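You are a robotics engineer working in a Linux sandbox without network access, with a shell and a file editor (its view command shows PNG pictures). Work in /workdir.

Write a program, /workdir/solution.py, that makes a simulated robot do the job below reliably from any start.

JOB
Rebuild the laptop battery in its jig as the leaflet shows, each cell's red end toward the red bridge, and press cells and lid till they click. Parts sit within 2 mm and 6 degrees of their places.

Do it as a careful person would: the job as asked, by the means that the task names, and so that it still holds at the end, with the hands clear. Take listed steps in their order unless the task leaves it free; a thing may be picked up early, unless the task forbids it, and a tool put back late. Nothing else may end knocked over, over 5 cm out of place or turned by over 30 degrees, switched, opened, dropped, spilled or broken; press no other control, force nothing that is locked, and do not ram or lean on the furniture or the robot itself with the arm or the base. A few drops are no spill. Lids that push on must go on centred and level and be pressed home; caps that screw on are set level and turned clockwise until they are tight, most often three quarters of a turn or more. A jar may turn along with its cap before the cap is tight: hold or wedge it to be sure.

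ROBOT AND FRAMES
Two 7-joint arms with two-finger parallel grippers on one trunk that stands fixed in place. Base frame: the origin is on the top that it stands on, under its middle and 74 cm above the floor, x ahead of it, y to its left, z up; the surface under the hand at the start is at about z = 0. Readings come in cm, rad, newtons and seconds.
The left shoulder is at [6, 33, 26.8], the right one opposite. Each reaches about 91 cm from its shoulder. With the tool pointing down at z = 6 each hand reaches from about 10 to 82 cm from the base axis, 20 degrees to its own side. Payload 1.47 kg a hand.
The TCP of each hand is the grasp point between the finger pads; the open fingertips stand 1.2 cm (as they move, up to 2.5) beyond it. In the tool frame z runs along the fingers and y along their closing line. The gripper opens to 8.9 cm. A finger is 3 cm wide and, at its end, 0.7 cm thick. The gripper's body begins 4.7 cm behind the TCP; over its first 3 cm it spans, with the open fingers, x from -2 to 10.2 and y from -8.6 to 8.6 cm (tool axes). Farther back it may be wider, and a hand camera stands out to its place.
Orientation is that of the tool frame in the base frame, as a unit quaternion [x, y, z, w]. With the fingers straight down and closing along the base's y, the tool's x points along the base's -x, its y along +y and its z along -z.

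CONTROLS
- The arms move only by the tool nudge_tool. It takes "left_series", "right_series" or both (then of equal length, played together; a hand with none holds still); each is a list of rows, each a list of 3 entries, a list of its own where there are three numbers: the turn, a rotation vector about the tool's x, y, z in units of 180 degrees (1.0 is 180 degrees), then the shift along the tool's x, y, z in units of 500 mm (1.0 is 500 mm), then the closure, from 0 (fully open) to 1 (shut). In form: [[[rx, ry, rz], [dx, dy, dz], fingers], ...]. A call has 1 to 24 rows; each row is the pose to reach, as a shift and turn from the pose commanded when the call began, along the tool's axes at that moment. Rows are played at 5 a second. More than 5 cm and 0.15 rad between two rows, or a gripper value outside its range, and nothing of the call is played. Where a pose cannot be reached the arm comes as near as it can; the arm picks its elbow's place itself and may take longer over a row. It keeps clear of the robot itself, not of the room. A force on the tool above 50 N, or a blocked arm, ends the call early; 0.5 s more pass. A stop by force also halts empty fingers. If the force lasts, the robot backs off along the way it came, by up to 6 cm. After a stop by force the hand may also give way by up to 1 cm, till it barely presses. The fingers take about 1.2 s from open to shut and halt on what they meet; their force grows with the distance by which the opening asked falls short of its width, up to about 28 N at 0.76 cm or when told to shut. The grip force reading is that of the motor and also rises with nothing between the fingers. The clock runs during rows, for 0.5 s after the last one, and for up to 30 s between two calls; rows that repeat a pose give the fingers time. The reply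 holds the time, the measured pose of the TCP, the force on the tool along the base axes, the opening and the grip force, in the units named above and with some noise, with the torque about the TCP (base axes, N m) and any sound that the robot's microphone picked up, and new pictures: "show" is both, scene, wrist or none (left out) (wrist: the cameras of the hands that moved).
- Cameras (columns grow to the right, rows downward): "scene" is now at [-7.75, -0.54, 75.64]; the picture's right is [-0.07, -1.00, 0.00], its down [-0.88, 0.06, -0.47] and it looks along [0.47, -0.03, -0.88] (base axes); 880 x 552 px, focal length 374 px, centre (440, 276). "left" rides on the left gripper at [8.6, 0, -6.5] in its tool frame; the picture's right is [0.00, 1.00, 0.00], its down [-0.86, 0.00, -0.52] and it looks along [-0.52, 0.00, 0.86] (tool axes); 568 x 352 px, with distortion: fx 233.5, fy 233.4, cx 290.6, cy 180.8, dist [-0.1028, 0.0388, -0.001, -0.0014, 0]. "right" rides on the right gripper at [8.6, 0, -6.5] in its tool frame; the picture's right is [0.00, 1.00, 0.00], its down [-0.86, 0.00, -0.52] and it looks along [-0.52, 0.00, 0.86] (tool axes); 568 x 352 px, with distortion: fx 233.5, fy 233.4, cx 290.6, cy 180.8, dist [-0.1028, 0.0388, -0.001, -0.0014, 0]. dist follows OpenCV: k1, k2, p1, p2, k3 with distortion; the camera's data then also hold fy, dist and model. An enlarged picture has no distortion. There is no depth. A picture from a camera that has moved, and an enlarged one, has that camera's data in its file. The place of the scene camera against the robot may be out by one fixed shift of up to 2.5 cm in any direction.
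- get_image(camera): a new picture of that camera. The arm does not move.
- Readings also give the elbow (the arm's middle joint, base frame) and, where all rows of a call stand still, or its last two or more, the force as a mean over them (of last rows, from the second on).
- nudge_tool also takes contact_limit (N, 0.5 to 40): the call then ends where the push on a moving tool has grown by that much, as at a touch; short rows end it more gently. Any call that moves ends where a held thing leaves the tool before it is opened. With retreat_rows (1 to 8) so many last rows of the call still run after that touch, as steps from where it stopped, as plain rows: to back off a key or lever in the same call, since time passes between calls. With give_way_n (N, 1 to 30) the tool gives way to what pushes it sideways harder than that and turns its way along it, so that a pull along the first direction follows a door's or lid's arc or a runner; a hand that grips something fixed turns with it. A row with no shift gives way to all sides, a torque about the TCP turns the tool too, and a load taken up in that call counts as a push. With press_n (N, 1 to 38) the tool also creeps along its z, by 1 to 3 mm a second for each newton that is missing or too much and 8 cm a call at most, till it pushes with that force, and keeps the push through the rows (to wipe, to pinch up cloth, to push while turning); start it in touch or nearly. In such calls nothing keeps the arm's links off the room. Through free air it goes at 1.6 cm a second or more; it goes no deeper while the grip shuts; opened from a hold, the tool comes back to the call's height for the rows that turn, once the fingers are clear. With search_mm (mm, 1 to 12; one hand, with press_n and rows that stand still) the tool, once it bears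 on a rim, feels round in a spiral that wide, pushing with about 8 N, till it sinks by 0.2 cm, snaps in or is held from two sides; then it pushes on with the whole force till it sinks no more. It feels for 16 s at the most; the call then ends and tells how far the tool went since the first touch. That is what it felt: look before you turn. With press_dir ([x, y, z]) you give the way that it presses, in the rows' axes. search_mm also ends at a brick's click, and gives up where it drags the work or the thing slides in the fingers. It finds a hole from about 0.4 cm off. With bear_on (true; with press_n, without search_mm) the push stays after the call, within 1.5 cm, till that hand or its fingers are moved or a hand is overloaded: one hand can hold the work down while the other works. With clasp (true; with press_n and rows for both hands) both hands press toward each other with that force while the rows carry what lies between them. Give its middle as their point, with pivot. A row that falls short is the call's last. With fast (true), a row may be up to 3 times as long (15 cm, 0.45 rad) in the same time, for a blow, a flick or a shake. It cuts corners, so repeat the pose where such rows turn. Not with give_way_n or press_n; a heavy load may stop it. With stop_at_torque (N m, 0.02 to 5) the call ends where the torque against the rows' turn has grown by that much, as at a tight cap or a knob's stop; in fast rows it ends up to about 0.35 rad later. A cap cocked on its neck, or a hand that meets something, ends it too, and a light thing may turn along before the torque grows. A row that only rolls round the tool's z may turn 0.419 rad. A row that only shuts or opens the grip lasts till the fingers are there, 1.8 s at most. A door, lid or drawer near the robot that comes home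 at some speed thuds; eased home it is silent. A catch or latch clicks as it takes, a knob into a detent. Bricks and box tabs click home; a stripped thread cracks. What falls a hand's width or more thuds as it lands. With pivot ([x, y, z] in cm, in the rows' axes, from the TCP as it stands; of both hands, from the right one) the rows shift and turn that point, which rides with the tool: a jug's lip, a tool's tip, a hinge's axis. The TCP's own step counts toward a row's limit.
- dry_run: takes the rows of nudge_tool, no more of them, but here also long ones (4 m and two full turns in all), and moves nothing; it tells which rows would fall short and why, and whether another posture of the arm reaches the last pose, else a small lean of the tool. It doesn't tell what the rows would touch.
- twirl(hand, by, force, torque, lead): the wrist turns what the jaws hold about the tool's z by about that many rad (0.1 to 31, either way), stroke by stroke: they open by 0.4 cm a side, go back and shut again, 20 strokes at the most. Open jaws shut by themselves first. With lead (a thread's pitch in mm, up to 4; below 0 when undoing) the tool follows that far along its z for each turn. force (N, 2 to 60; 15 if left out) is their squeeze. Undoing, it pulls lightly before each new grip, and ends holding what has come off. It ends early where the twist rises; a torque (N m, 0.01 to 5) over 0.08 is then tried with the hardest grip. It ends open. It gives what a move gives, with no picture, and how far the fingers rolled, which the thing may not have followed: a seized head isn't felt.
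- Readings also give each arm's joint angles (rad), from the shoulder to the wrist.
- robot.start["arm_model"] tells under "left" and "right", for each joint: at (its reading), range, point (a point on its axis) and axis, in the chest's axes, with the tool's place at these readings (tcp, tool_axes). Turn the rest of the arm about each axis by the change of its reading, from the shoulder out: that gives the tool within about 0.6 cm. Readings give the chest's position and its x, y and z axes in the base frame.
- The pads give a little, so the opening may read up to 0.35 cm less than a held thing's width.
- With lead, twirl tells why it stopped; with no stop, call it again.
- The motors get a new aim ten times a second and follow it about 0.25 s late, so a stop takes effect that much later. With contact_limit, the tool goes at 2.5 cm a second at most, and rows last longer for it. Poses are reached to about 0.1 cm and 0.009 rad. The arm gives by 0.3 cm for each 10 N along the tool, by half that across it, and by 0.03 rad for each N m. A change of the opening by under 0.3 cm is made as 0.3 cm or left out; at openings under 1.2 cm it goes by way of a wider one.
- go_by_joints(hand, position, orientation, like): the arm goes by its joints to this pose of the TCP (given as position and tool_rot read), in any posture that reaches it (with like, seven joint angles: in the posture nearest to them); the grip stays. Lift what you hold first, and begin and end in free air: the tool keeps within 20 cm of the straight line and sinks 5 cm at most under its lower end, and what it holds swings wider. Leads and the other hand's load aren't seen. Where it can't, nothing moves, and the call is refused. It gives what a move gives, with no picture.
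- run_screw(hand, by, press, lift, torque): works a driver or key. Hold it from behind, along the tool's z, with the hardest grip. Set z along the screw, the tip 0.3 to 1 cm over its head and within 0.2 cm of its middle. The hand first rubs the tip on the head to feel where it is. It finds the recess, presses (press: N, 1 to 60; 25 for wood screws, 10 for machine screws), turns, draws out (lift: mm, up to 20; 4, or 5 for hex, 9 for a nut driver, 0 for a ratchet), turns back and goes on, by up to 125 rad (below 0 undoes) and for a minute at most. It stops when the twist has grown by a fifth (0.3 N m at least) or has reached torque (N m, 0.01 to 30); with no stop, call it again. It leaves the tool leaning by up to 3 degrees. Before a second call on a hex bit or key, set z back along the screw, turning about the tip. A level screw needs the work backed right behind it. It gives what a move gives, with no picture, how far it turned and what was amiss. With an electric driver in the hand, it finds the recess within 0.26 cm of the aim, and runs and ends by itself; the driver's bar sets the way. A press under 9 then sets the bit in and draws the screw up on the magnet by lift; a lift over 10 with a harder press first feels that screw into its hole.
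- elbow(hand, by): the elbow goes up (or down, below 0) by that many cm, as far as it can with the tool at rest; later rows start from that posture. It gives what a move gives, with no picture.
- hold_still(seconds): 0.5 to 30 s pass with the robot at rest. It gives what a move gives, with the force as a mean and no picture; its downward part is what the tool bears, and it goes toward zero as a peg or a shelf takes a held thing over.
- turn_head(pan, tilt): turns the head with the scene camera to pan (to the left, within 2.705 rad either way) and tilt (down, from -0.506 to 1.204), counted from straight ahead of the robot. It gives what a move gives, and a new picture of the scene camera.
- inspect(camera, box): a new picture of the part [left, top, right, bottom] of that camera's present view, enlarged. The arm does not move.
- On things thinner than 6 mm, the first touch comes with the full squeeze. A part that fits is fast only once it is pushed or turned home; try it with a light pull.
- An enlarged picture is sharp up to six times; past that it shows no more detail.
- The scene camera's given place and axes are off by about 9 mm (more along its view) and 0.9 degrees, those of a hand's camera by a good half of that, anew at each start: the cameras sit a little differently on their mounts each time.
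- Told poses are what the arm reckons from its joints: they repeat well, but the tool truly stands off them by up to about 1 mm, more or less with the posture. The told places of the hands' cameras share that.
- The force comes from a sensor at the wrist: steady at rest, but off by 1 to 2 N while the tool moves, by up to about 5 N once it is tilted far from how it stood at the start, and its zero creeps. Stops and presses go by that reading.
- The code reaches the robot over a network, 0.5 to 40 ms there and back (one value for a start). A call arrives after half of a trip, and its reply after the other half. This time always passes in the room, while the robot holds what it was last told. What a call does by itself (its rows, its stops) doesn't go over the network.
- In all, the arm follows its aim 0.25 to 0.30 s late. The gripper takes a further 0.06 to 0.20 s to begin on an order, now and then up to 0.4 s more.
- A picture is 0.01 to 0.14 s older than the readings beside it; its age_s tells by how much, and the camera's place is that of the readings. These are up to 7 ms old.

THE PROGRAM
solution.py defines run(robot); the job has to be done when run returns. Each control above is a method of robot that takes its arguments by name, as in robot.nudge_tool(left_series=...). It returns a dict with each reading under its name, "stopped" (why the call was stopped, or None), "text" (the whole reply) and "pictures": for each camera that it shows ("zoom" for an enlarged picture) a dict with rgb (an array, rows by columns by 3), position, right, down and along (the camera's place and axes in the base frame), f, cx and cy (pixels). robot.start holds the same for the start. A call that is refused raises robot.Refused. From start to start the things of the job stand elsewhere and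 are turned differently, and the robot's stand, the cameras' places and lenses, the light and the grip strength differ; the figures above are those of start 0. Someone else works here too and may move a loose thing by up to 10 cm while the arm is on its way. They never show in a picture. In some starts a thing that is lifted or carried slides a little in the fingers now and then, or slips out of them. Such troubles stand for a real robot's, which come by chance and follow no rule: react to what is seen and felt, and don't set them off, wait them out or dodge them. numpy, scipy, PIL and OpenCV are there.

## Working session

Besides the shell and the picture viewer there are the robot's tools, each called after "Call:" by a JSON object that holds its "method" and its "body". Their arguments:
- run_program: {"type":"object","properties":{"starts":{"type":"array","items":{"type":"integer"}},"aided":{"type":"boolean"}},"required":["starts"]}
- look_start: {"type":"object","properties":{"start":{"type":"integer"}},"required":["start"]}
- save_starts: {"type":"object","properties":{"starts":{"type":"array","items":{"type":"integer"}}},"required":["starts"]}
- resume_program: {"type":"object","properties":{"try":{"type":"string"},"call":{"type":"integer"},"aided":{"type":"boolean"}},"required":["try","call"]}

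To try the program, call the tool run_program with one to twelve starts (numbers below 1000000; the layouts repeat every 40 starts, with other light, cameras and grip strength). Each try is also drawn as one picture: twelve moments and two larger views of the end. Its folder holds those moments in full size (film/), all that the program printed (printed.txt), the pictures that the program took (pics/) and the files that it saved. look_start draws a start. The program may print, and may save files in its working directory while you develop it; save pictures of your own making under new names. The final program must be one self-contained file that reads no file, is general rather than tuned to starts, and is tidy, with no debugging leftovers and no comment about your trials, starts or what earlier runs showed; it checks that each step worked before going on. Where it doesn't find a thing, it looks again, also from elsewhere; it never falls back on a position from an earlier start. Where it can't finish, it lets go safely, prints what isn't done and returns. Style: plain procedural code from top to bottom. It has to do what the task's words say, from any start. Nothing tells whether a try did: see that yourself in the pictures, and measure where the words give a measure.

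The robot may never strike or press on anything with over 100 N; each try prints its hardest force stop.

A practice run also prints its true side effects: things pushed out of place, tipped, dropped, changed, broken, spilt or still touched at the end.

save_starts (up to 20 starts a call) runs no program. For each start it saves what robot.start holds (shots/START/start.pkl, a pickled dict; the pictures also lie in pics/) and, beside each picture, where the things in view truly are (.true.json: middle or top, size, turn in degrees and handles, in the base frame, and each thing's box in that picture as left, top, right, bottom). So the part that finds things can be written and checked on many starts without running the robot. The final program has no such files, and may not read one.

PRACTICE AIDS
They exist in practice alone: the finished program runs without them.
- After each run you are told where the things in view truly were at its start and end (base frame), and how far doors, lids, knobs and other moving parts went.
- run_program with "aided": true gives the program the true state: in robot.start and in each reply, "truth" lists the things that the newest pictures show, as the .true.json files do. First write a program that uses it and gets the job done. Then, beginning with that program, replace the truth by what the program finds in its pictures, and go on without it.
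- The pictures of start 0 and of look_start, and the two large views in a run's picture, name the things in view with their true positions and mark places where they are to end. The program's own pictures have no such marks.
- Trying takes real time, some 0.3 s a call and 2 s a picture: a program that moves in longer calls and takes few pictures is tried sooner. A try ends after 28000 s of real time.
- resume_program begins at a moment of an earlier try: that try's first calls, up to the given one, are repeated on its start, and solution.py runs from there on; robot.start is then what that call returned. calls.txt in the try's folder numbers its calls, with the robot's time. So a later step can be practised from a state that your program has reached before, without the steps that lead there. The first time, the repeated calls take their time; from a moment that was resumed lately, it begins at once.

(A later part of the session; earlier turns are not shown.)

Call:
{"method": "run_program", "body": {"starts": [0,2,13,27,39,22]}}

```text
start 0: the program ran to its end; ended at 726 s after 479 calls; force stops 0; side effects: none; picture: runs/017_start0/film.png
truly, at the start (base frame, cm): protection board middle [46.2, -32.1, 2.6], turned -2.0 degrees; blue contact bridge middle [24.9, -31.8, 1.6], turned -2.0 degrees; white contact bridge middle [29.7, -32.0, 1.6], turned -2.0 degrees; white contact bridge middle [34.5, -32.2, 1.6], turned -2.0 degrees; red contact bridge middle [39.3, -32.5, 1.6], turned -2.0 degrees; round cell middle [39.5, 31.3, 0.9], turned -139.0 degrees; round cell middle [20.2, 20.8, 1.6], turned -173.0 degrees; round cell middle [33.8, 21.3, 2.5], turned 90.0 degrees; round cell middle [33.8, 12.3, 2.5], turned -90.0 degrees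; round cell middle [48.7, 9.3, 0.9], turned -66.0 degrees; round cell middle [43.7, 18.3, 1.5], turned 103.0 degrees; battery lid middle [35.3, -42.0, 1.5], turned -2.0 degrees; pack parts tray middle [35.5, -37.5, 0.8], turned -92.0 degrees; battery shell middle [30.8, -10.2, 2.0], turned -90.0 degrees; pack jig middle [30.8, -10.2, 1.0], turned -90.0 degrees; cell tray middle [33.8, 16.8, 1.0], turned -90.0 degrees
truly, at the end (base frame, cm): protection board middle [30.8, -21.1, 2.6], turned -90.0 degrees; blue contact bridge middle [30.9, 1.7, 2.6], turned 90.0 degrees; white contact bridge middle [30.9, -12.3, 2.6], turned 90.0 degrees; white contact bridge middle [30.9, -5.3, 2.6], turned 90.0 degrees; red contact bridge middle [30.8, -19.2, 2.6], turned -90.0 degrees; round cell middle [29.1, -1.7, 2.6], turned -90.0 degrees; round cell middle [32.6, -1.7, 2.6], turned -90.0 degrees; round cell middle [32.6, -8.7, 2.6], turned -90.0 degrees; round cell middle [29.1, -15.7, 2.6], turned -90.0 degrees; round cell middle [29.1, -8.7, 2.6], turned -90.0 degrees; battery lid middle [30.9, -10.1, 3.0], turned -90.0 degrees
done 12 calls 479

start 2: the program ran to its end; ended at 708 s after 467 calls; force stops 0; side effects: none; picture: runs/017_start2/film.png
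truly, at the start (base frame, cm): protection board middle [50.0, -27.1, 1.9], turned 70.0 degrees; blue contact bridge middle [25.0, -27.0, 1.6], turned 0.0 degrees; white contact bridge middle [29.8, -27.0, 1.6], turned 0.0 degrees; white contact bridge middle [34.6, -27.0, 1.6], turned 0.0 degrees; red contact bridge middle [39.4, -27.0, 1.6], turned 0.0 degrees; round cell middle [19.5, 24.3, 0.9], turned 95.0 degrees; round cell middle [17.9, 18.9, 0.9], turned -153.0 degrees; round cell middle [29.7, 13.7, 1.8], turned -81.0 degrees; round cell middle [28.8, 28.1, 1.7], turned 97.0 degrees; round cell middle [49.2, 27.9, 0.9], turned -139.0 degrees; round cell middle [45.5, 20.8, 1.9], turned 44.0 degrees; battery lid middle [35.8, -36.7, 1.5], turned 0.0 degrees; battery leaflet middle [62.7, -9.6, 13.3], turned -91.0 degrees; battery shell middle [30.8, -5.2, 2.0], turned -90.0 degrees; pack parts tray middle [35.8, -32.2, 0.8], turned -90.0 degrees; cell tray middle [33.8, 21.8, 1.0], turned -90.0 degrees
truly, at the end (base frame, cm): protection board middle [30.9, -16.0, 2.6], turned -90.0 degrees; blue contact bridge middle [30.9, 6.8, 2.6], turned 89.0 degrees; white contact bridge middle [30.9, -0.2, 2.6], turned 90.0 degrees; white contact bridge middle [30.9, -7.3, 2.6], turned 90.0 degrees; red contact bridge middle [30.9, -14.3, 2.6], turned 90.0 degrees; round cell middle [32.6, -10.7, 2.6], turned -90.0 degrees; round cell middle [32.6, -3.7, 2.6], turned -90.0 degrees; round cell middle [32.6, 3.3, 2.6], turned -90.0 degrees; round cell middle [29.1, 3.3, 2.6], turned -90.0 degrees; battery lid middle [30.9, -5.1, 3.0], turned -90.0 degrees
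solution.py:1308: UserWarning: Gimbal lock detected. Setting third angle to zero since it is not possible to uniquely determine all angles.
  if after: after(r, *a, **k)
done 12 calls 467

start 13: the program ran to its end; ended at 1050 s after 718 calls; force stops 0; side effects: bp cell3 on the floor; bp cell1 is still touched; picture: runs/017_start13/film.png
truly, at the start (base frame, cm): protection board middle [40.9, -34.4, 2.2], turned -179.0 degrees; blue contact bridge middle [20.0, -32.0, 1.6], turned 0.0 degrees; white contact bridge middle [24.8, -32.0, 1.6], turned 0.0 degrees; white contact bridge middle [29.6, -32.0, 1.6], turned 0.0 degrees; red contact bridge middle [34.4, -32.0, 1.6], turned 0.0 degrees; round cell middle [32.4, 24.8, 1.8], turned -106.0 degrees; round cell middle [18.8, 17.7, 1.5], turned -105.0 degrees; round cell middle [15.4, 7.9, 0.9], turned -68.0 degrees; round cell middle [20.4, 28.3, 1.5], turned -107.0 degrees; round cell middle [39.8, 12.7, 1.5], turned 90.0 degrees; round cell middle [34.7, 13.4, 1.5], turned -29.0 degrees; battery lid middle [30.8, -41.7, 1.5], turned 0.0 degrees; battery leaflet middle [58.5, -11.8, 13.3], turned -90.0 degrees; pack parts tray middle [30.8, -37.2, 0.8], turned -90.0 degrees; cell tray middle [28.8, 16.8, 1.0], turned -90.0 degrees; battery shell middle [25.8, -10.2, 2.0], turned -90.0 degrees
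truly, at the end (base frame, cm): protection board middle [25.9, -21.1, 2.6], turned -89.0 degrees; blue contact bridge middle [25.8, 1.7, 2.6], turned -90.0 degrees; white contact bridge middle [25.9, -12.3, 2.6], turned 90.0 degrees; white contact bridge middle [25.8, -5.3, 2.6], turned 91.0 degrees; red contact bridge middle [25.9, -19.3, 2.6], turned -90.0 degrees; round cell middle [24.0, -15.8, 5.0], turned -90.0 degrees; round cell middle [24.0, -15.9, 2.5], turned -90.0 degrees; round cell middle [-15.6, 17.2, -73.1], turned -170.0 degrees; round cell middle [27.5, -1.8, 2.6], turned -90.0 degrees; round cell middle [27.6, -8.8, 2.6], turned -90.0 degrees; round cell middle [27.6, -15.8, 2.6], turned -90.0 degrees; battery lid middle [30.8, -41.7, 1.5], turned 0.0 degrees; battery shell middle [25.8, -10.2, 2.0], turned -90.0 degrees; pack jig middle [25.8, -10.2, 1.0], turned -90.0 degrees; pack parts tray middle [30.8, -37.2, 0.8], turned -90.0 degrees; battery leaflet middle [58.5, -11.8, 13.3], turned -90.0 degrees
ile "solution.py", line 1307, in g
    r = f(*a, **k)
  File "solution.py", line 1240, in do_step
    if succeeds(fit_part, part, seat):
       ~~~~~~~~^^^^^^^^^^^^^^^^^^^^^^
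  File "solution.py", line 183, in succeeds
    action(*arguments)
    ~~~~~~^^^^^^^^^^^^
  File "solution.py", line 1225, in fit_part
    hand = insert(seat)
  File "solution.py", line 1170, in insert
    raise Trouble(f'the {part.name} does not go in')
          ~~~~~~~^^^^^^^^^^^^^^^^^^^^^^^^^^^^^^^^^^^
  File "solution.py", line 1335, in __init__
    if len(DBG.troubles) > MAXT: raise SystemExit('too many troubles')
                                 ^^^^^^^^^^^^^^^^^^^^^^^^^^^^^^^^^^^^^
SystemExit: too many troubles

done 8 calls 718 52:the right arm was stopped (right hand): the held thing left the tool; the commanded pose is now the measured one; 52:the board slipped out; 186:the white bridge slipped out; 274:the cell slipped out; 375:the right arm was stopped (right hand): the held thing left the tool; the commanded pose is now the measured one; 375:the cell slipped out; 531:the cell slipped out; 579:the cell cannot be made out in its seat; 596:the fingers missed the cell; 612:the fingers missed the cell; 628:the fingers

start 27: the program ran to its end; ended at 726 s after 483 calls; force stops 0; side effects: none; picture: runs/017_start27/film.png
truly, at the start (base frame, cm): protection board middle [43.5, -33.9, 1.6], turned 9.0 degrees; blue contact bridge middle [25.0, -32.0, 1.6], turned 0.0 degrees; white contact bridge middle [29.8, -32.0, 1.6], turned 0.0 degrees; white contact bridge middle [34.6, -32.0, 1.6], turned 0.0 degrees; red contact bridge middle [39.4, -32.0, 1.6], turned 0.0 degrees; round cell middle [12.5, 25.8, 0.9], turned 88.0 degrees; round cell middle [28.5, 10.0, 1.7], turned -146.0 degrees; round cell middle [31.6, 22.1, 1.5], turned 16.0 degrees; round cell middle [34.1, 14.3, 2.5], turned -84.0 degrees; round cell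 middle [40.6, 24.0, 2.5], turned -84.0 degrees; round cell middle [49.1, 20.4, 0.9], turned 12.0 degrees; battery lid middle [35.8, -41.7, 1.5], turned 0.0 degrees; cell tray middle [33.6, 18.8, 1.0], turned -84.0 degrees; battery shell middle [30.8, -10.2, 2.0], turned -90.0 degrees; pack parts tray middle [35.8, -37.2, 0.8], turned -90.0 degrees; pack jig middle [30.8, -10.2, 1.0], turned -90.0 degrees
truly, at the end (base frame, cm): protection board middle [30.8, -21.0, 2.6], turned -90.0 degrees; blue contact bridge middle [30.9, 1.7, 2.6], turned 90.0 degrees; white contact bridge middle [30.9, -12.2, 2.6], turned 89.0 degrees; white contact bridge middle [30.9, -5.3, 2.6], turned 90.0 degrees; red contact bridge middle [30.8, -19.3, 2.6], turned -90.0 degrees; round cell middle [32.6, -8.7, 2.6], turned -90.0 degrees; round cell middle [29.1, -15.7, 2.6], turned -90.0 degrees; round cell middle [32.6, -15.7, 2.6], turned -90.0 degrees; round cell middle [32.6, -1.7, 2.6], turned -90.0 degrees; round cell middle [29.1, -8.7, 2.6], turned -90.0 degrees; battery lid middle [30.9, -10.1, 3.0], turned -90.0 degrees
done 12 calls 483

start 39: the program ran to its end; ended at 696 s after 452 calls; force stops 0; side effects: none; picture: runs/017_start39/film.png
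truly, at the start (base frame, cm): protection board middle [46.3, -26.4, 2.6], turned 0.0 degrees; blue contact bridge middle [25.0, -27.0, 1.6], turned 0.0 degrees; white contact bridge middle [29.8, -27.0, 1.6], turned 0.0 degrees; white contact bridge middle [34.6, -27.0, 1.6], turned 0.0 degrees; red contact bridge middle [39.4, -27.0, 1.6], turned 0.0 degrees; round cell middle [31.4, 15.2, 1.7], turned -65.0 degrees; round cell middle [13.0, 24.2, 0.9], turned -75.0 degrees; round cell middle [20.8, 11.5, 0.9], turned 102.0 degrees; round cell middle [46.3, 40.5, 0.9], turned -1.0 degrees; round cell middle [51.2, 20.5, 0.9], turned -129.0 degrees; round cell middle [47.2, 18.2, 1.6], turned -35.0 degrees; battery lid middle [35.8, -36.7, 1.5], turned 0.0 degrees; battery leaflet middle [61.7, -3.8, 13.3], turned -91.0 degrees; pack parts tray middle [35.8, -32.2, 0.8], turned -90.0 degrees; cell tray middle [33.8, 21.8, 1.0], turned -90.0 degrees; battery shell middle [30.8, -5.2, 2.0], turned -90.0 degrees
truly, at the end (base frame, cm): protection board middle [30.9, -16.1, 2.6], turned -90.0 degrees; white contact bridge middle [30.9, -7.2, 2.6], turned 90.0 degrees; red contact bridge middle [30.9, -14.3, 2.6], turned 90.0 degrees; round cell middle [32.6, -10.7, 2.6], turned -90.0 degrees; round cell middle [29.1, -3.7, 2.6], turned -90.0 degrees; round cell middle [29.1, 3.3, 2.6], turned -90.0 degrees; round cell middle [29.1, -10.7, 2.6], turned -91.0 degrees; battery lid middle [30.9, -5.1, 3.0], turned -90.0 degrees
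done 12 calls 452

start 22: the program ran to its end; ended at 763 s after 495 calls; force stops 0; side effects: none; picture: runs/017_start22/film.png
truly, at the start (base frame, cm): protection board middle [42.3, -31.0, 2.6], turned -2.0 degrees; blue contact bridge middle [21.0, -30.9, 1.6], turned -2.0 degrees; white contact bridge middle [25.8, -31.0, 1.6], turned -2.0 degrees; white contact bridge middle [30.6, -31.2, 1.6], turned -2.0 degrees; red contact bridge middle [35.4, -31.3, 1.6], turned -2.0 degrees; round cell middle [15.6, 27.1, 0.9], turned 40.0 degrees; round cell middle [22.1, 27.0, 1.7], turned 71.0 degrees; round cell middle [33.9, 24.3, 1.7], turned -146.0 degrees; round cell middle [25.8, 7.5, 1.9], turned -72.0 degrees; round cell middle [31.7, 11.0, 1.5], turned -118.0 degrees; round cell middle [44.5, 22.6, 0.9], turned -90.0 degrees; battery lid middle [31.5, -40.9, 1.5], turned -2.0 degrees; battery leaflet middle [57.8, -10.2, 13.3], turned -90.0 degrees; pack parts tray middle [31.7, -36.4, 0.8], turned -92.0 degrees; cell tray middle [28.8, 16.8, 1.0], turned -90.0 degrees; battery shell middle [25.8, -10.2, 2.0], turned -90.0 degrees
truly, at the end (base frame, cm): protection board middle [25.9, -21.0, 2.6], turned -90.0 degrees; round cell middle [27.6, -1.7, 2.6], turned -90.0 degrees; round cell middle [24.1, -15.7, 2.6], turned -91.0 degrees; round cell middle [27.6, -8.7, 2.6], turned -90.0 degrees; battery lid middle [25.9, -10.1, 3.0], turned -90.0 degrees
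done 12 calls 495
```

```bash
cd /workdir; ls; ls runs | tail -20; wc -l src/*.py; ls runs/017_start13 | head -100
```

```text
__pycache__
dev
pics
runs
shots
solution.py
src
src_v1
start0
view
015_start2
015_start4
016_start0
016_start14
016_start15
016_start16
016_start20
016_start22
016_start24
016_start31
016_start35
016_start5
016_start8
016_start9
017_start0
017_start13
017_start2
017_start22
017_start27
017_start39
   77 src/a_geo.py
   77 src/b_parts.py
  225 src/c_arm.py
  121 src/d_see.py
  142 src/e_look.py
  213 src/f_bench.py
  233 src/g_take.py
  175 src/h_seat.py
 1263 total
calls.log
calls.txt
cp_0.pkl
cp_0_35.pkl
cp_1_104.pkl
cp_2_133.pkl
cp_3_168.pkl
cp_4_224.pkl
cp_5_258.pkl
cp_6_415.pkl
cp_7_458.pkl
cp_8_501.pkl
film
film.png
fit_0020_cal_0.jpg
fit_0020_cal_1.jpg
fit_0020_cal_2.jpg
fit_0020_cal_3.jpg
fit_0020_cal_4.jpg
fit_0033_cal_0.jpg
fit_0033_cal_1.jpg
fit_0033_cal_2.jpg
fit_0033_cal_3.jpg
fit_0033_cal_4.jpg
fit_0041_spot.jpg
fit_0043_match_0.jpg
fit_0043_match_1.jpg
fit_0046_close_0.jpg
fit_0046_close_1.jpg
fit_0046_close_2.jpg
fit_0059_spot.jpg
fit_0060_spot.jpg
fit_0066_spot.jpg
fit_0068_match_0.jpg
fit_0068_match_1.jpg
fit_0071_close_0.jpg
fit_0071_close_1.jpg
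fit_0071_close_2.jpg
fit_0084_close_0.jpg
fit_0084_close_1.jpg
fit_0098_held_0.jpg
fit_0098_held_1.jpg
fit_0098_jig0_0.jpg
fit_0098_jig1_0.jpg
fit_0104_jig0_0.jpg
fit_0104_jig1_0.jpg
fit_0104_mis_0.jpg
fit_0104_mis_1.jpg
fit_0109_spot.jpg
fit_0111_match_0.jpg
fit_0111_match_1.jpg
fit_0114_close_0.jpg
fit_0114_close_1.jpg
fit_0114_close_2.jpg
fit_0127_held_0.jpg
fit_0127_held_1.jpg
fit_0127_jig0_0.jpg
fit_0127_jig1_0.jpg
fit_0133_jig0_0.jpg
fit_0133_jig1_0.jpg
fit_0133_mis_0.jpg
fit_0133_mis_1.jpg
fit_0138_spot.jpg
fit_0140_match_0.jpg
fit_0140_match_1.jpg
fit_0143_close_0.jpg
fit_0143_close_1.jpg
fit_0143_close_2.jpg
fit_0149_close_0.jpg
fit_0149_close_1.jpg
fit_0149_close_2.jpg
fit_0162_held_0.jpg
fit_0162_held_1.jpg
fit_0162_jig0_0.jpg
fit_0162_jig1_0.jpg
fit_0168_jig0_0.jpg
fit_0168_jig1_0.jpg
fit_0168_mis_0.jpg
fit_0168_mis_1.jpg
fit_0175_spot.jpg
fit_0178_match_0.jpg
fit_0178_match_1.jpg
fit_0181_close_0.jpg
fit_0181_close_1.jpg
fit_0181_close_2.jpg
fit_0194_spot.jpg
fit_0195_spot.jpg
fit_0200_spot.jpg
fit_0203_match_0.jpg
fit_0203_match_1.jpg
fit_0206_close_0.jpg
fit_0206_close_1.jpg
fit_0206_close_2.jpg
fit_0218_held_0.jpg
fit_0218_held_1.jpg
fit_0218_jig0_0.jpg
fit_0218_jig1_0.jpg
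fit_0224_jig0_0.jpg
fit_0224_jig1_0.jpg
fit_0224_mis_0.jpg
```

```bash
cd /workdir; cat src/a_geo.py src/b_parts.py
```

```text
"""Rebuilds the laptop battery in its jig: board, four bridges, six cells, lid.

Lengths are in cm and poses are 4 x 4 matrices in the robot's base frame.
The jig's x runs along the shell toward the red end and its y toward the far row.
"""
from contextlib import suppress
from itertools import islice, permutations, product
from types import SimpleNamespace as Record

import cv2
import numpy as np
from numpy.linalg import inv, norm
from scipy.spatial import ConvexHull
from scipy.spatial.transform import Rotation

now = Record()  # what is known of the robot and the bench at present


class Trouble(Exception):
    """A step did not work."""


# ---------------------------------------------------------------- geometry

def frame(place=(0, 0, 0), axes=np.eye(3)):
    pose = np.eye(4)
    pose[:3, :3], pose[:3, 3] = axes, place
    return pose


def shift(x, y, z):
    return frame((x, y, z))


def turn(axis, degrees):
    return frame(axes=Rotation.from_euler(axis, degrees, degrees=True).as_matrix())


def twist(step):
    """The pose for six numbers: a shift and a rotation vector."""
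    return frame(step[:3], Rotation.from_rotvec(step[3:]).as_matrix())


def between(start, end):
    """The six numbers that lead from one pose to another, in the axes of the first."""
    step = inv(start) @ end
    return np.r_[step[:3, 3], Rotation.from_matrix(step[:3, :3]).as_rotvec()]


def put(pose, points):
    return np.asarray(points, float) @ pose[:3, :3].T + pose[:3, 3]


def unit(vectors):
    return vectors / np.maximum(norm(vectors, axis=-1, keepdims=True), 1e-9)


def heading(vector):
    return np.degrees(np.arctan2(vector[1], vector[0]))


def box(xs, ys, zs):
    return np.array(list(product(xs, ys, zs)), float)


def rod(radius, xs):
    around = np.linspace(0, 2 * np.pi, 32, endpoint=False)
    return np.array([(x, radius * np.cos(a), radius * np.sin(a)) for x in xs for a in around])


def solid(corners, margin=.04):
    """A convex body as the planes that bound it."""
    return np.unique(ConvexHull(corners).equations.round(4), axis=0) - (0, 0, 0, margin)


DOWN = turn('y', 180)

# ---------------------------------------------------------------- the things
# A shape is a list of convex pieces (colour, corners) about the thing's middle, turned as it sits in the jig.
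# Its first piece is the one to look for. A 'plain' piece has edges of no sure colour, an 'unseen' one only hides others.

ROWS = (1.75, -1.75)
MARKS = ([('pink', box((x - a, x + a), (y - b, y + b), (1.59, 1.6)))
          for x in (7.7, .7, -6.3) for y in ROWS for a, b in ((.46, .11), (.11, .46))]
         + [('white', box((x - .46, x + .46), (y - .11, y + .11), (1.59, 1.6))) for x in (3.5, -3.5, -10.5) for y in ROWS])
CLAMPS = ([('orange', box((x - 1.18, x + 1.18), (y - .4, y + .4), (1.4, 1.8))) for x in (-10, 10) for y in (-3.44, 3.44)]
          + [('orange', box((x - .5, x + .5), (-1.49, 1.49), (1.4, 1.8))) for x in (-13.04, 13.04)])
WALLS = ([box((-12.3, 12.3), (y, 1.04 * y), (1.6, 2.6)) for y in (-2.7, 2.7)]
         + [box((x, 1.01 * x), (-2.8, 2.8), (1.6, 2.6)) for x in (-12.2, 12.2)]
         + [box((-12.5, 12.5), (y, 1.07 * y), (1.4, 2)) for y in (-2.8, 2.8)]
         + [box((x, 1.016 * x), (-3, 3), (1.4, 2)) for x in (-12.3, 12.3)]
         + [box((-12.2, 8.9), (y, 1.6 * y), (1.6, 2.45)) for y in (-.5, .5)])
JIG = Record(shape=MARKS + CLAMPS)


def faces(closing, middle, width, span, heights, lowest=None):
    """Two faces to grip, across the thing's x or y, with points spread over them.

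    The fingertips stay above lowest, so that they clear the shell. Faces without it are
    only for fetching the thing out of a tight place; it is then taken anew.
    """
    axes = shift(*middle) @ turn('z', 90 if closing == 'x' else 0)
    points = put(axes, box(np.arange(-span, span + .01, .1), [0], np.arange(heights[0], heights[1] + .01, .1)))
    return Record(axes=axes, width=width, points=points, lowest=lowest, final=lowest is not None)


def bridge(name, colour):
    top = box((-.1, .1), (-2.65, 2.65), (.89, .9))
    pads = [box((x, 1.1 * x), (y - .55, y + .55), (-.58, .5)) for x in (-.2, .2) for y in ROWS]
    return Record(
        name=name, shape=[(colour, np.r_[box((-.2, .2), (-2.65, 2.65), (-.9, .6)), top])] + [('plain', piece) for piece in [top] + pads],
        grips=[faces('x', (0, 0, 0), .4, 2.6, (-.9, .6), -.15), faces('y', (0, 0, 0), 5.3, .2, (-.9, .9))],
        rests=[0, 90], twins=[turn('z', 0), turn('z', 180)], slack=(1, 1, 1, .1, .1, .3),
        hover=1.5, drop=.7, clicks=False, presses=[(0, 0, .9)])


# rests: the ways it may lie, as turns about its y; twins: turns that leave it the same; slack: how far
# a first guess of its pose may be out; hover: the height over its seat at which it is sighted;
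# drop: the height from which it finds its seat by itself; presses: where it is pushed home.
BOARD = Record(
    name='board',
    shape=[('yellow', box((-.15, .75), (-1.3, 1.3), (-.765, .925))),
           ('green', np.r_[box((-1.06, 1.06), (-2.3, 2.3), (-.925, -.765)), box((-.9, .9), (-2.46, 2.46), (-.925, -.765))])],
    grips=[faces('x', (.3, 0, 0), .9, 1.3, (-.7, .9), .1), faces('y', (.3, 0, 0), 2.6, .4, (-.7, .9), .1),
           faces('y', (0, 0, -.85), 4.9, .9, (0, 0))],
    rests=range(0, 360, 45), twins=[np.eye(4)], slack=(1, 1, 1, .5, .5, .5),
    hover=1.4, drop=.4, clicks=False, presses=[(.3, 0, .925)])
RED, BLUE, WHITE = bridge('red bridge', 'red'), bridge('blue bridge', 'blue'), bridge('white bridge', 'cream')
BRIDGES = (RED, BLUE, WHITE)
HOLDER = ('unseen', box((-.55, .55), (-2.95, 2.95), (-1, -.15)))
CELL = Record(
    name='cell', shape=[('red', rod(.9, (2.26, 3.08))), ('green', rod(.9, (-3.24, 2.26)))],
    grips=[faces('y', (0, 0, 0), 1.8, 3.2, (0, 0), -.6), faces('x', (0, 0, 0), 6.5, .6, (-.5, .5))]
    + [faces('y', (x, 0, 0), 1.8, .8, (0, 0)) for x in (-2.35, 2.35)],
    rests=[0], twins=[turn('x', angle) for angle in range(0, 360, 15)], slack=(1, 1, 1, .001, .3, .3),
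    hover=2.2, drop=1.1, clicks=True, presses=[(0, 0, .9)])
LID = Record(
    name='lid', shape=[('white', box((-8, 4), (-2.1, 2.1), (.84, .85))), ('grey', box((-12.5, 12.5), (-3, 3), (-.85, .85)))],
    grips=[faces('y', (0, 0, 0), 6, 4, (-.8, .8), -.4)],
    rests=[0], twins=[np.eye(4)], slack=(1, 1, 1, .1, .1, .2),
    hover=2.2, drop=.45, clicks=True, presses=[(0, 0, .85), (8.5, 0, .85), (-9.5, 0, .85)])

# The leaflet's order, and each seat in the jig's frame.
STEPS = ([(BOARD, shift(10.9, 0, 2.55)), (RED, shift(9.1, 0, 2.55)), (BLUE, shift(-11.9, 0, 2.55))]
         + [(WHITE, shift(x, 0, 2.55)) for x in (2.1, -4.9)]
         + [(CELL, shift(x, y, 2.55)) for y in ROWS for x in (5.6, -1.4, -8.4)]
         + [(LID, shift(0, 0, 2.85))])


def bounds(part, margin=0):
    corners = np.vstack([corners for _, corners in part.shape])
    return box(*zip(corners.min(0) - margin, corners.max(0) + margin))
```

```bash
cd /workdir; cat src/c_arm.py src/d_see.py
```

```text
# ---------------------------------------------------------------- the arms

SIDE = {'left': 1, 'right': -1}
OTHER = {'left': 'right', 'right': 'left'}
UPPER, FORE, WRIST = np.array([[5.25, 0, 29.3], [-7.75, 0, 34.25], [-7.6, 0, 24.68]])
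FLIP = np.diag([-1., -1, 1])
LOWEST, HIGHEST = np.array([[-2.8, -1.8, -2.8, .5, -2.8, .05, -2.75], [2.8, 1.8, 2.8, 3, 2.8, 2.8, 2.75]])
RAISED = np.array([0, -.6, 0, 2.3, 0, 1.45])
OPEN = 8.9
# Balls that cover an arm: link, x, outward y and z in the link's axes, radius.
BALLS = np.array([
    (0, 0, 0, -8, 5), (0, 0, 2, 0, 5), (1, 0, -8, 0, 5), (1, 0, -8, 8, 5), (1, 0, -7, 14, 5), (1, 0, 0, 16, 5),
    (2, 0, 0, 22, 5.5), (2, 5.25, -2, 29.3, 5.5), (3, 0, 8.5, 0, 6), (3, -4.25, 8, 5.7, 6), (3, -7.75, 6, 9.7, 6),
    (3, -7.75, 0, 14.7, 5.5), (4, 0, 0, -11.5, 5), (4, 0, -6, -6.5, 4.5), (4, 0, -6, 0, 4.5), (5, 0, 0, 0, 4.5),
    (5, -7.6, 0, -3.5, 4.5), (5, -7.6, 0, 2.5, 4.5), (6, 0, 0, -14, 4.5), (6, 0, 2.3, -8.5, 3.7),
    (6, 0, -2.3, -8.5, 3.7), (6, 8.6, 0, -7.5, 2.8), (6, 6.5, 0, -12, 2.5)])
POSTS = np.array([(0, 0, z, 7) for z in range(0, 75, 6)] + [(6, y, z, 5) for y in (-33, 33) for z in (0, 5, 10, 15)])


def call(control, **arguments):
    reply = getattr(now.robot, control)(**arguments)
    now.readings.update(reply)
    now.clicked |= any(line.startswith('heard') and ('snap' in line or 'click' in line) for line in reply['text'].splitlines())
    return reply


def succeeds(action, *arguments):
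    try:
        action(*arguments)
        return True
    except (Trouble, now.robot.Refused) as trouble:
        print(f'{action.__name__}: {trouble}')
        return False


def tool(hand):
    return frame(now.readings[hand + '_position'], Rotation.from_quat(now.readings[hand + '_tool_rot']).as_matrix())


def joints(hand):
    return np.array(now.readings[hand + '_joint angles'], float)


def gap(hand):
    return now.readings[hand + '_finger_gap']


def tip(opening):
    """How far the fingertips stand beyond the TCP."""
    return np.sqrt(5.5 ** 2 - (opening / 2 - .9) ** 2) - 3


def spins(axis, angles):
    return Rotation.from_rotvec(np.outer(angles, np.eye(3)['xyz'.index(axis)])).as_matrix()


def links(hand, q):
    """Axes and origins of the seven links for many postures. The last link is the tool."""
    axes, total = [], np.eye(3)
    for index, angles in enumerate(np.atleast_2d(q).T):
        total = total @ (spins('y', angles) if index % 2 else spins('z', -SIDE[hand] * angles))
        axes.append(total)
    axes[6] = axes[6] @ FLIP
    shoulder = np.tile([6, 33 * SIDE[hand], 26.8], (len(total), 1))
    elbow = shoulder + axes[2] @ UPPER
    wrist = elbow + axes[3] @ FORE
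    return np.stack(axes, 1), np.stack([shoulder] * 3 + [elbow, wrist, wrist, wrist + axes[5] @ WRIST], 1)


def postures(hand, pose):
    """Joint angles that reach a pose, one set for each of many angles of the last joint."""
    q7 = np.arange(LOWEST[6] + .01, HIGHEST[6], .03)
    sixth = pose[:3, :3] @ FLIP @ spins('z', -q7)
    span = pose[:3, 3] - sixth @ WRIST - (6, 33 * SIDE[hand], 26.8)
    found = []
    with np.errstate(invalid='ignore', divide='ignore'):
        bend = np.arccos(((span ** 2).sum(1) - UPPER @ UPPER - FORE @ FORE) / (2 * norm(UPPER) * norm(FORE)))
        q4 = np.nan_to_num(bend + np.arctan2(UPPER[0], UPPER[2]) - np.arctan2(FORE[0], FORE[2]))
        local = spins('y', -q4) @ UPPER + FORE
        across, along = (span * sixth[:, :, 0]).sum(1), (span * sixth[:, :, 2]).sum(1)
        for branch, sign in product((1, -1), (1, -1)):
            angle = np.arctan2(across, along) + branch * np.arccos(local[:, 2] / np.hypot(across, along))
            z = np.sin(angle)[:, None] * sixth[:, :, 0] + np.cos(angle)[:, None] * sixth[:, :, 2]
            x = (span - local[:, 2:] * z) / local[:, :1]
            fourth = np.stack([x, np.cross(z, x), z], -1)
            third, rest = fourth @ spins('y', -q4), fourth.transpose(0, 2, 1) @ sixth
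            found.append(np.c_[np.arctan2(sign * third[:, 1, 2], sign * third[:, 0, 2]), sign * np.arccos(third[:, 2, 2]),
                               np.arctan2(sign * third[:, 2, 1], -sign * third[:, 2, 0]), q4,
                               np.arctan2(-rest[:, 0, 1], rest[:, 1, 1]), np.arctan2(-rest[:, 2, 0], rest[:, 2, 2]), q7])
        q = np.vstack(found) * np.resize([-SIDE[hand], 1], 7)
        return q[((q > LOWEST) & (q < HIGHEST)).all(1)]


def balls(hand, q, opening):
    """Centres and radii of the balls that cover the arm, the fingers and what they hold."""
    table = np.r_[BALLS * (1, 1, SIDE[hand], 1, 1),
                  [(6, 0, side * (opening / 2 + 2), -3.5, 2.2) for side in (1, -1)],
                  [(6, side * now.load[hand], 0, 1, 2 if now.load[hand] else 0) for side in (1, -1)],
                  [(6, 0, side * opening / 2, tip(opening) - 1.4, 1.4) for side in (1, -1)]]
    axes, origins = links(hand, q)
    link = table[:, 0].astype(int)
    return origins[:, link] + np.einsum('nbij,bj->nbi', axes[:, link], table[:, 1:4]), table[:, 4]


def clearance(hand, q, opening, low=False, alone=False):
    """The least distance of the arm from the room, the other arm and what lies on the bench.

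    With low, the fingers are free to go down among the things; with alone, the other arm will make way.
    """
    centres, radii = balls(hand, q, opening)
    others, other_radii = balls(OTHER[hand], joints(OTHER[hand]), gap(OTHER[hand]))
    fixed = POSTS if alone else np.r_[POSTS, np.c_[others[0], other_radii + 1]]
    apart = norm(centres[:, 8:, None] - fixed[:, :3], axis=3) - fixed[:, 3]
    x, y, z = np.moveaxis(centres, -1, 0)
    foot, right, left = now.leaflet
    room = np.min([now.wall - y, now.back - x, z - (2 if low else 3),
                   np.max([.93 * (foot + .4 * z - x), right - y, y - left, z - 27], 0)], 0)
    room[:, 8:] = np.minimum(room[:, 8:], apart.min(2))
    room[:, 15:] = np.minimum(room[:, 15:], (norm(centres[:, 15:, None] - centres[:, None, :6], axis=3) - radii[:6]).min(2))
    return (room - radii)[:, :-4 if low else None].min(1)


def best_posture(hand, pose, opening, low=False, alone=False, like=None):
    """The easiest posture for a pose and how awkward it is; infinitely so if there is none."""
    q = postures(hand, pose)
    if not len(q):
        return None, np.inf
    near_limit = np.maximum(.3 - np.minimum(q - LOWEST, HIGHEST - q), 0)
    cost = q ** 2 @ (.3, 0, 1, 0, 1, 0, 0) + 15 * (near_limit ** 2).sum(1) + .05 * ((q - joints(hand)) ** 2).sum(1)
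    if like is not None:
        cost = 4 * ((q - like) ** 2).sum(1)
    best = np.argsort(cost)[:50]
    room = clearance(hand, q[best], opening, low, alone)
    cost = cost[best] + np.where(room < 0, np.inf, .3 * np.maximum(3 - room, 0) ** 2)
    return q[best[cost.argmin()]], cost.min()


def crowding(hand, posture, pose, opening):
    """How much room the arm would lack after a straight move from a posture to a pose."""
    q = postures(hand, pose)
    return max(-clearance(hand, q[norm(q - posture, axis=1).argmin()], opening, low=True)[0], 0) if len(q) else np.inf


def routes(hand, goal):
    """Clear ways to a posture, in short legs: straight if it can be, else higher up, else by some detour."""
    lifts = [(margin, share, np.zeros(6)) for margin in (2.5, 1) for share in (0, .3, .6, 1)]
    lifts += [(1, 1, swerve) for swerve in np.random.default_rng(0).normal(size=(100, 6)) * .4]
    for margin, share, swerve in lifts:
        start = joints(hand)
        vias = [np.r_[q[:6] + share * (RAISED + swerve - q[:6]), q[6]] for q in (start, goal)] if share else []
        legs = list(zip([start] + vias, vias + [goal]))
        needed = min(margin, clearance(hand, [start, goal], gap(hand)).min() - .5)
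        if clearance(hand, np.vstack([np.linspace(a, b, 25) for a, b in legs]), gap(hand)).min() > needed:
            yield np.vstack([np.linspace(a, b, 2 + int(max(abs(b - a)[:6].max() / .9, abs(b - a)[6] / 3)))[1:] for a, b in legs])


def go(hand, q):
    axes, origins = links(hand, q)
    reply = call('go_by_joints', hand=hand, position=origins[0, 6].tolist(), like=q.tolist(),
                 orientation=Rotation.from_matrix(axes[0, 6]).as_quat().tolist())
    now.aimed[hand] = tool(hand) if reply['stopped'] else frame(origins[0, 6], axes[0, 6])
    if reply['stopped']:
        raise Trouble(f'the {hand} arm was {reply["stopped"]}')


def travel(hand, pose, like=None):
    """A long move by the joints, from free air to free air."""
    goal, cost = best_posture(hand, pose, gap(hand), like=like)
    for way in islice(routes(hand, goal), 4 if cost < np.inf else 0):
        with suppress(now.robot.Refused):
            for q in way:
                go(hand, q)
            return
    raise Trouble(f'the {hand} arm has no clear way')


def move(hand, pose, opening=None, stride=3., rest=0, **options):
    """A short straight move, in rows of at most stride cm, with the fingers at the given opening."""
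    if opening is not None:
        now.closure[hand] = float(np.clip(1 - opening / OPEN, 0, 1))
    start = now.aimed[hand]
    step = between(start, pose)
    count = int(min(max(norm(step[:3]) / stride, norm(step[3:]) / .13) + 1, 24 - rest))
    parts = np.r_[np.arange(1, count + 1) / count, np.ones(rest)]
    rows = [[(part * step[3:] / np.pi).tolist(), (part * step[:3] / 50).tolist(), now.closure[hand]] for part in parts]
    reply = call('nudge_tool', **{hand + '_series': rows}, **options)
    if reply['stopped']:
        done = between(start, tool(hand))[:3] @ step[:3] / max(step[:3] @ step[:3], 1e-6)
        pose = start @ twist(np.clip(done, 0, 1) * step)
    now.aimed[hand] = pose if norm(between(pose, tool(hand))[:3]) < 1.5 else tool(hand)
    return reply


def grip(hand, opening):
    """Sets the fingers; an opening of 0 squeezes."""
    now.closure[hand] = float(np.clip(1 - opening / OPEN, 0, 1))
    return call('nudge_tool', **{hand + '_series': [[[0, 0, 0], [0, 0, 0], now.closure[hand]]] * 2})


def rise(hand):
    """Takes the hand straight up into free air."""
    if tool(hand)[2, 3] < 10.5:
        move(hand, shift(0, 0, 11 - now.aimed[hand][2, 3]) @ now.aimed[hand])


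def park(hand):
    """Takes the arm up, out of the other's way and out of the head camera's view."""
    pose = shift(28, 33 * SIDE[hand], 50) @ turn('z', 90 * SIDE[hand]) @ DOWN
    if norm(between(pose, tool(hand))) > .5:
        rise(hand)
        travel(hand, pose)
    now.watching = False


def park_both():
    for hand in SIDE:
        park(hand)


def easiest(hand, choices, low=False):
    """Of (pose, penalty) pairs, the index of the one that suits the arm best, and its cost."""
    costs = [best_posture(hand, pose, gap(hand), low)[1] + penalty for pose, penalty in choices]
    return int(np.argmin(costs)), min(costs)


# ---------------------------------------------------------------- seeing

def likeness(rgb, colour):
    """How much each pixel has the colour, from 0 to 1. Ratios of channels keep shadows out of it."""
    r, g, b = np.moveaxis(np.log(rgb + 6), -1, 0)
    value, low, high = {
        'green': (g - np.maximum(r, b), .03, .25),
        'red': (r - np.maximum(g, b) - np.maximum(g - b - .2, 0), .38, .68),
        'pink': (r - np.maximum(g, b), .05, .35),
        'yellow': (g - b - 2 * np.maximum(r - g - .3, 0) - 2 * np.maximum(g - r, 0), .25, .6),
        'orange': (np.minimum(r - g, g - b), .15, .45),
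        'blue': (b - g, .17, .37),
        'white': (g - 2 * np.maximum(abs(r - g) - .1, 0) - 2 * np.maximum(b - g - .05, 0), 3.9, 5.4),
        'cream': (np.minimum(g, 5) + 5 * np.minimum(g - b, .14) - 4 * np.maximum(abs(r - g) - .06, 0), 4.45, 5.65),
        'grey': (-np.hypot(r - g, b - g), -.3, -.1),
        'mat': (np.minimum(b - r, 4 * (b - g)), .1, .3),
    }[colour]
    return np.clip((value - low) / (high - low), 0, 1)


def project(view, points):
    """Pixels of points that are given in the camera's axes."""
    return view.f * points[..., :2] / np.maximum(points[..., 2:], .1) + view.centre


def sample(view, pixels):
    return cv2.remap(view.rgb, pixels.astype(np.float32), None, cv2.INTER_LINEAR, borderMode=cv2.BORDER_REPLICATE)


def hidden(view, points, covers):
    """Which points lie behind one of the covers, each a solid."""
    planes, starts = np.vstack(covers), np.cumsum([0] + [len(cover) for cover in covers[:-1]])
    near, far = planes @ view.pose[:, 3:], planes[:, :3] @ points.T + planes[:, 3:]
    crossing = near / (near - far + 1e-9)
    enter = np.maximum.reduceat(np.where(far < near, crossing, 0), starts)
    leave = np.minimum.reduceat(np.where(far < near, 1, crossing), starts)
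    return (enter < np.minimum(leave, 1)).any(0)


def outline(view, corners):
    """Points all round a convex piece as the camera sees it, with the outward direction in the picture."""
    pixels = project(view, corners)
    first = cv2.convexHull(pixels.astype(np.float32), returnPoints=False).ravel()
    second = np.roll(first, -1)
    counts = np.ceil(norm(corners[second] - corners[first], axis=1) / .2 - .01).astype(int)
    counts = np.maximum(counts, np.minimum(3, norm(pixels[second] - pixels[first], axis=1) // 4).astype(int))
    first, second = np.repeat(first, counts), np.repeat(second, counts)
    part = np.concatenate([(np.arange(n) + 1) / (n + 1) for n in counts])[:, None]
    return corners[first] * (1 - part) + corners[second] * part, unit(pixels[second] - pixels[first])[:, ::-1] * (1, -1)


def edges(view, shape, pose, reach, covers):
    """Looks for the colour's edge within reach of each visible outline point.

    Gives the points in the camera's axes, the normals of the planes of sight through the edges,
    and whether an edge was there at all.
    """
    shape = [(colour, corners) for colour, corners in shape if colour != 'unseen' and (colour != 'plain' or reach < .3)]
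    rims = [outline(view, put(inv(view.pose) @ pose, corners)) for _, corners in shape]
    colours = np.repeat([colour for colour, _ in shape], [len(points) for points, _ in rims])
    points, out = map(np.vstack, zip(*rims))
    pixels = project(view, points)
    keep = ((pixels > 3) & (pixels < np.array(view.rgb.shape[1::-1]) - 4)).all(1) & (points[:, 2] > 1)
    keep &= ~hidden(view, put(view.pose, points), covers + view.covers)
    if not keep.any():
        return points[keep], points[keep], keep[keep]
    points, out, pixels, colours = points[keep], out[keep], pixels[keep], colours[keep]
    span = max(reach * view.f / points[:, 2].mean(), 2.5)
    pitch = max(span / 16, .8)
    steps = pitch * np.arange(-np.ceil(span / pitch) - 4, np.ceil(span / pitch) + 5)
    rgb = sample(view, pixels[:, None] + out[:, None] * steps[:, None])
    slope = np.array([[1, 1, .5, 0, -.5, -1, -1]]) / 2.5
    drop = 1.5 * norm(cv2.filter2D(np.log(rgb + 6), -1, slope), axis=2)
    for colour in set(colours) - {'plain'}:
        drop[colours == colour] = cv2.filter2D(likeness(rgb[colours == colour], colour), -1, slope)
    best = 4 + (drop * (1 - np.where(colours == 'plain', .8, .4)[:, None] * abs(steps) / span))[:, 4:-4].argmax(1)
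    rows, window = np.arange(len(best))[:, None], best[:, None] + np.arange(-3, 4)
    change = ((rgb[rows, window + 1] - rgb[rows, window - 1]) ** 2).sum(2) * np.hanning(11)[2:-2] + 1e-6
    offset = (change ** 2 * steps[window]).sum(1) / (change ** 2).sum(1)
    aside = (((pixels - view.centre) * out).sum(1) + offset) / view.f
    return points, unit(np.c_[out, -aside]), drop[rows[:, 0], best] > .28


def fit(views, shape, guess, slack, reaches=(.6, .4, .25, .15, .1, .1), covers=(), mount=None):
    """Moves a shape until its outlines lie on the colour edges of the pictures.

    slack tells how far the guess may be out: three lengths and three angles in the thing's axes.
    Gives the pose and the share of the outline that is confirmed, in which a thing's ends count as
    much as its sides. With a mount (the camera's pose in the tool), that is adjusted too, in place.
    """
    pose, share = guess, 0
    stiffness = .05 / np.r_[slack, [1] * 3 + [.02] * 3 if mount is not None else [1e-6] * 6]
    pieces = [solid(corners, -.03) for _, corners in shape]
    for reach in reaches:
        slopes, misses, weights, grains = [], [], [], []
        in_the_way = [piece @ inv(pose) for piece in pieces] + list(covers)
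        for view in views:
            points, normals, there = edges(view, shape, pose, reach, in_the_way)
            to_thing = inv(pose) @ view.pose
            turned = normals @ to_thing[:3, :3].T
            slopes.append(np.c_[turned, np.cross(put(to_thing, points), turned), -normals, -np.cross(points, normals)])
            misses.append((points * normals).sum(1))
            grains.append(points[:, 2] / view.f)
            weights.append(there)
        slopes, misses, weights, grains = map(np.concatenate, (slopes, misses, weights, grains))
        if weights.sum() < 8:
            return guess, 0
        step, strayed = np.zeros(12), np.r_[between(guess, pose), np.zeros(6)]
        for scale in (1, .5, .25, .15):
            trust = weights / (1 + ((misses + slopes @ step) / np.maximum(scale * reach, grains / 2)) ** 2) ** 2
            step = -np.linalg.solve(slopes.T * trust @ slopes + np.diag(stiffness ** 2),
                                    slopes.T * trust @ misses + stiffness ** 2 * strayed)
        pose = pose @ twist(step[:6])
        confirmed = weights & (abs(misses + slopes @ step) < np.maximum(.06, 1.2 * grains))
        bearing = slopes[:, :3] ** 2 + .01
        share = np.mean(confirmed @ bearing / bearing.sum(0))
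        if mount is not None:
            mount[:] = mount @ twist(step[6:])
            for view in views:
                view.pose = view.tool @ mount
    return pose, share
```

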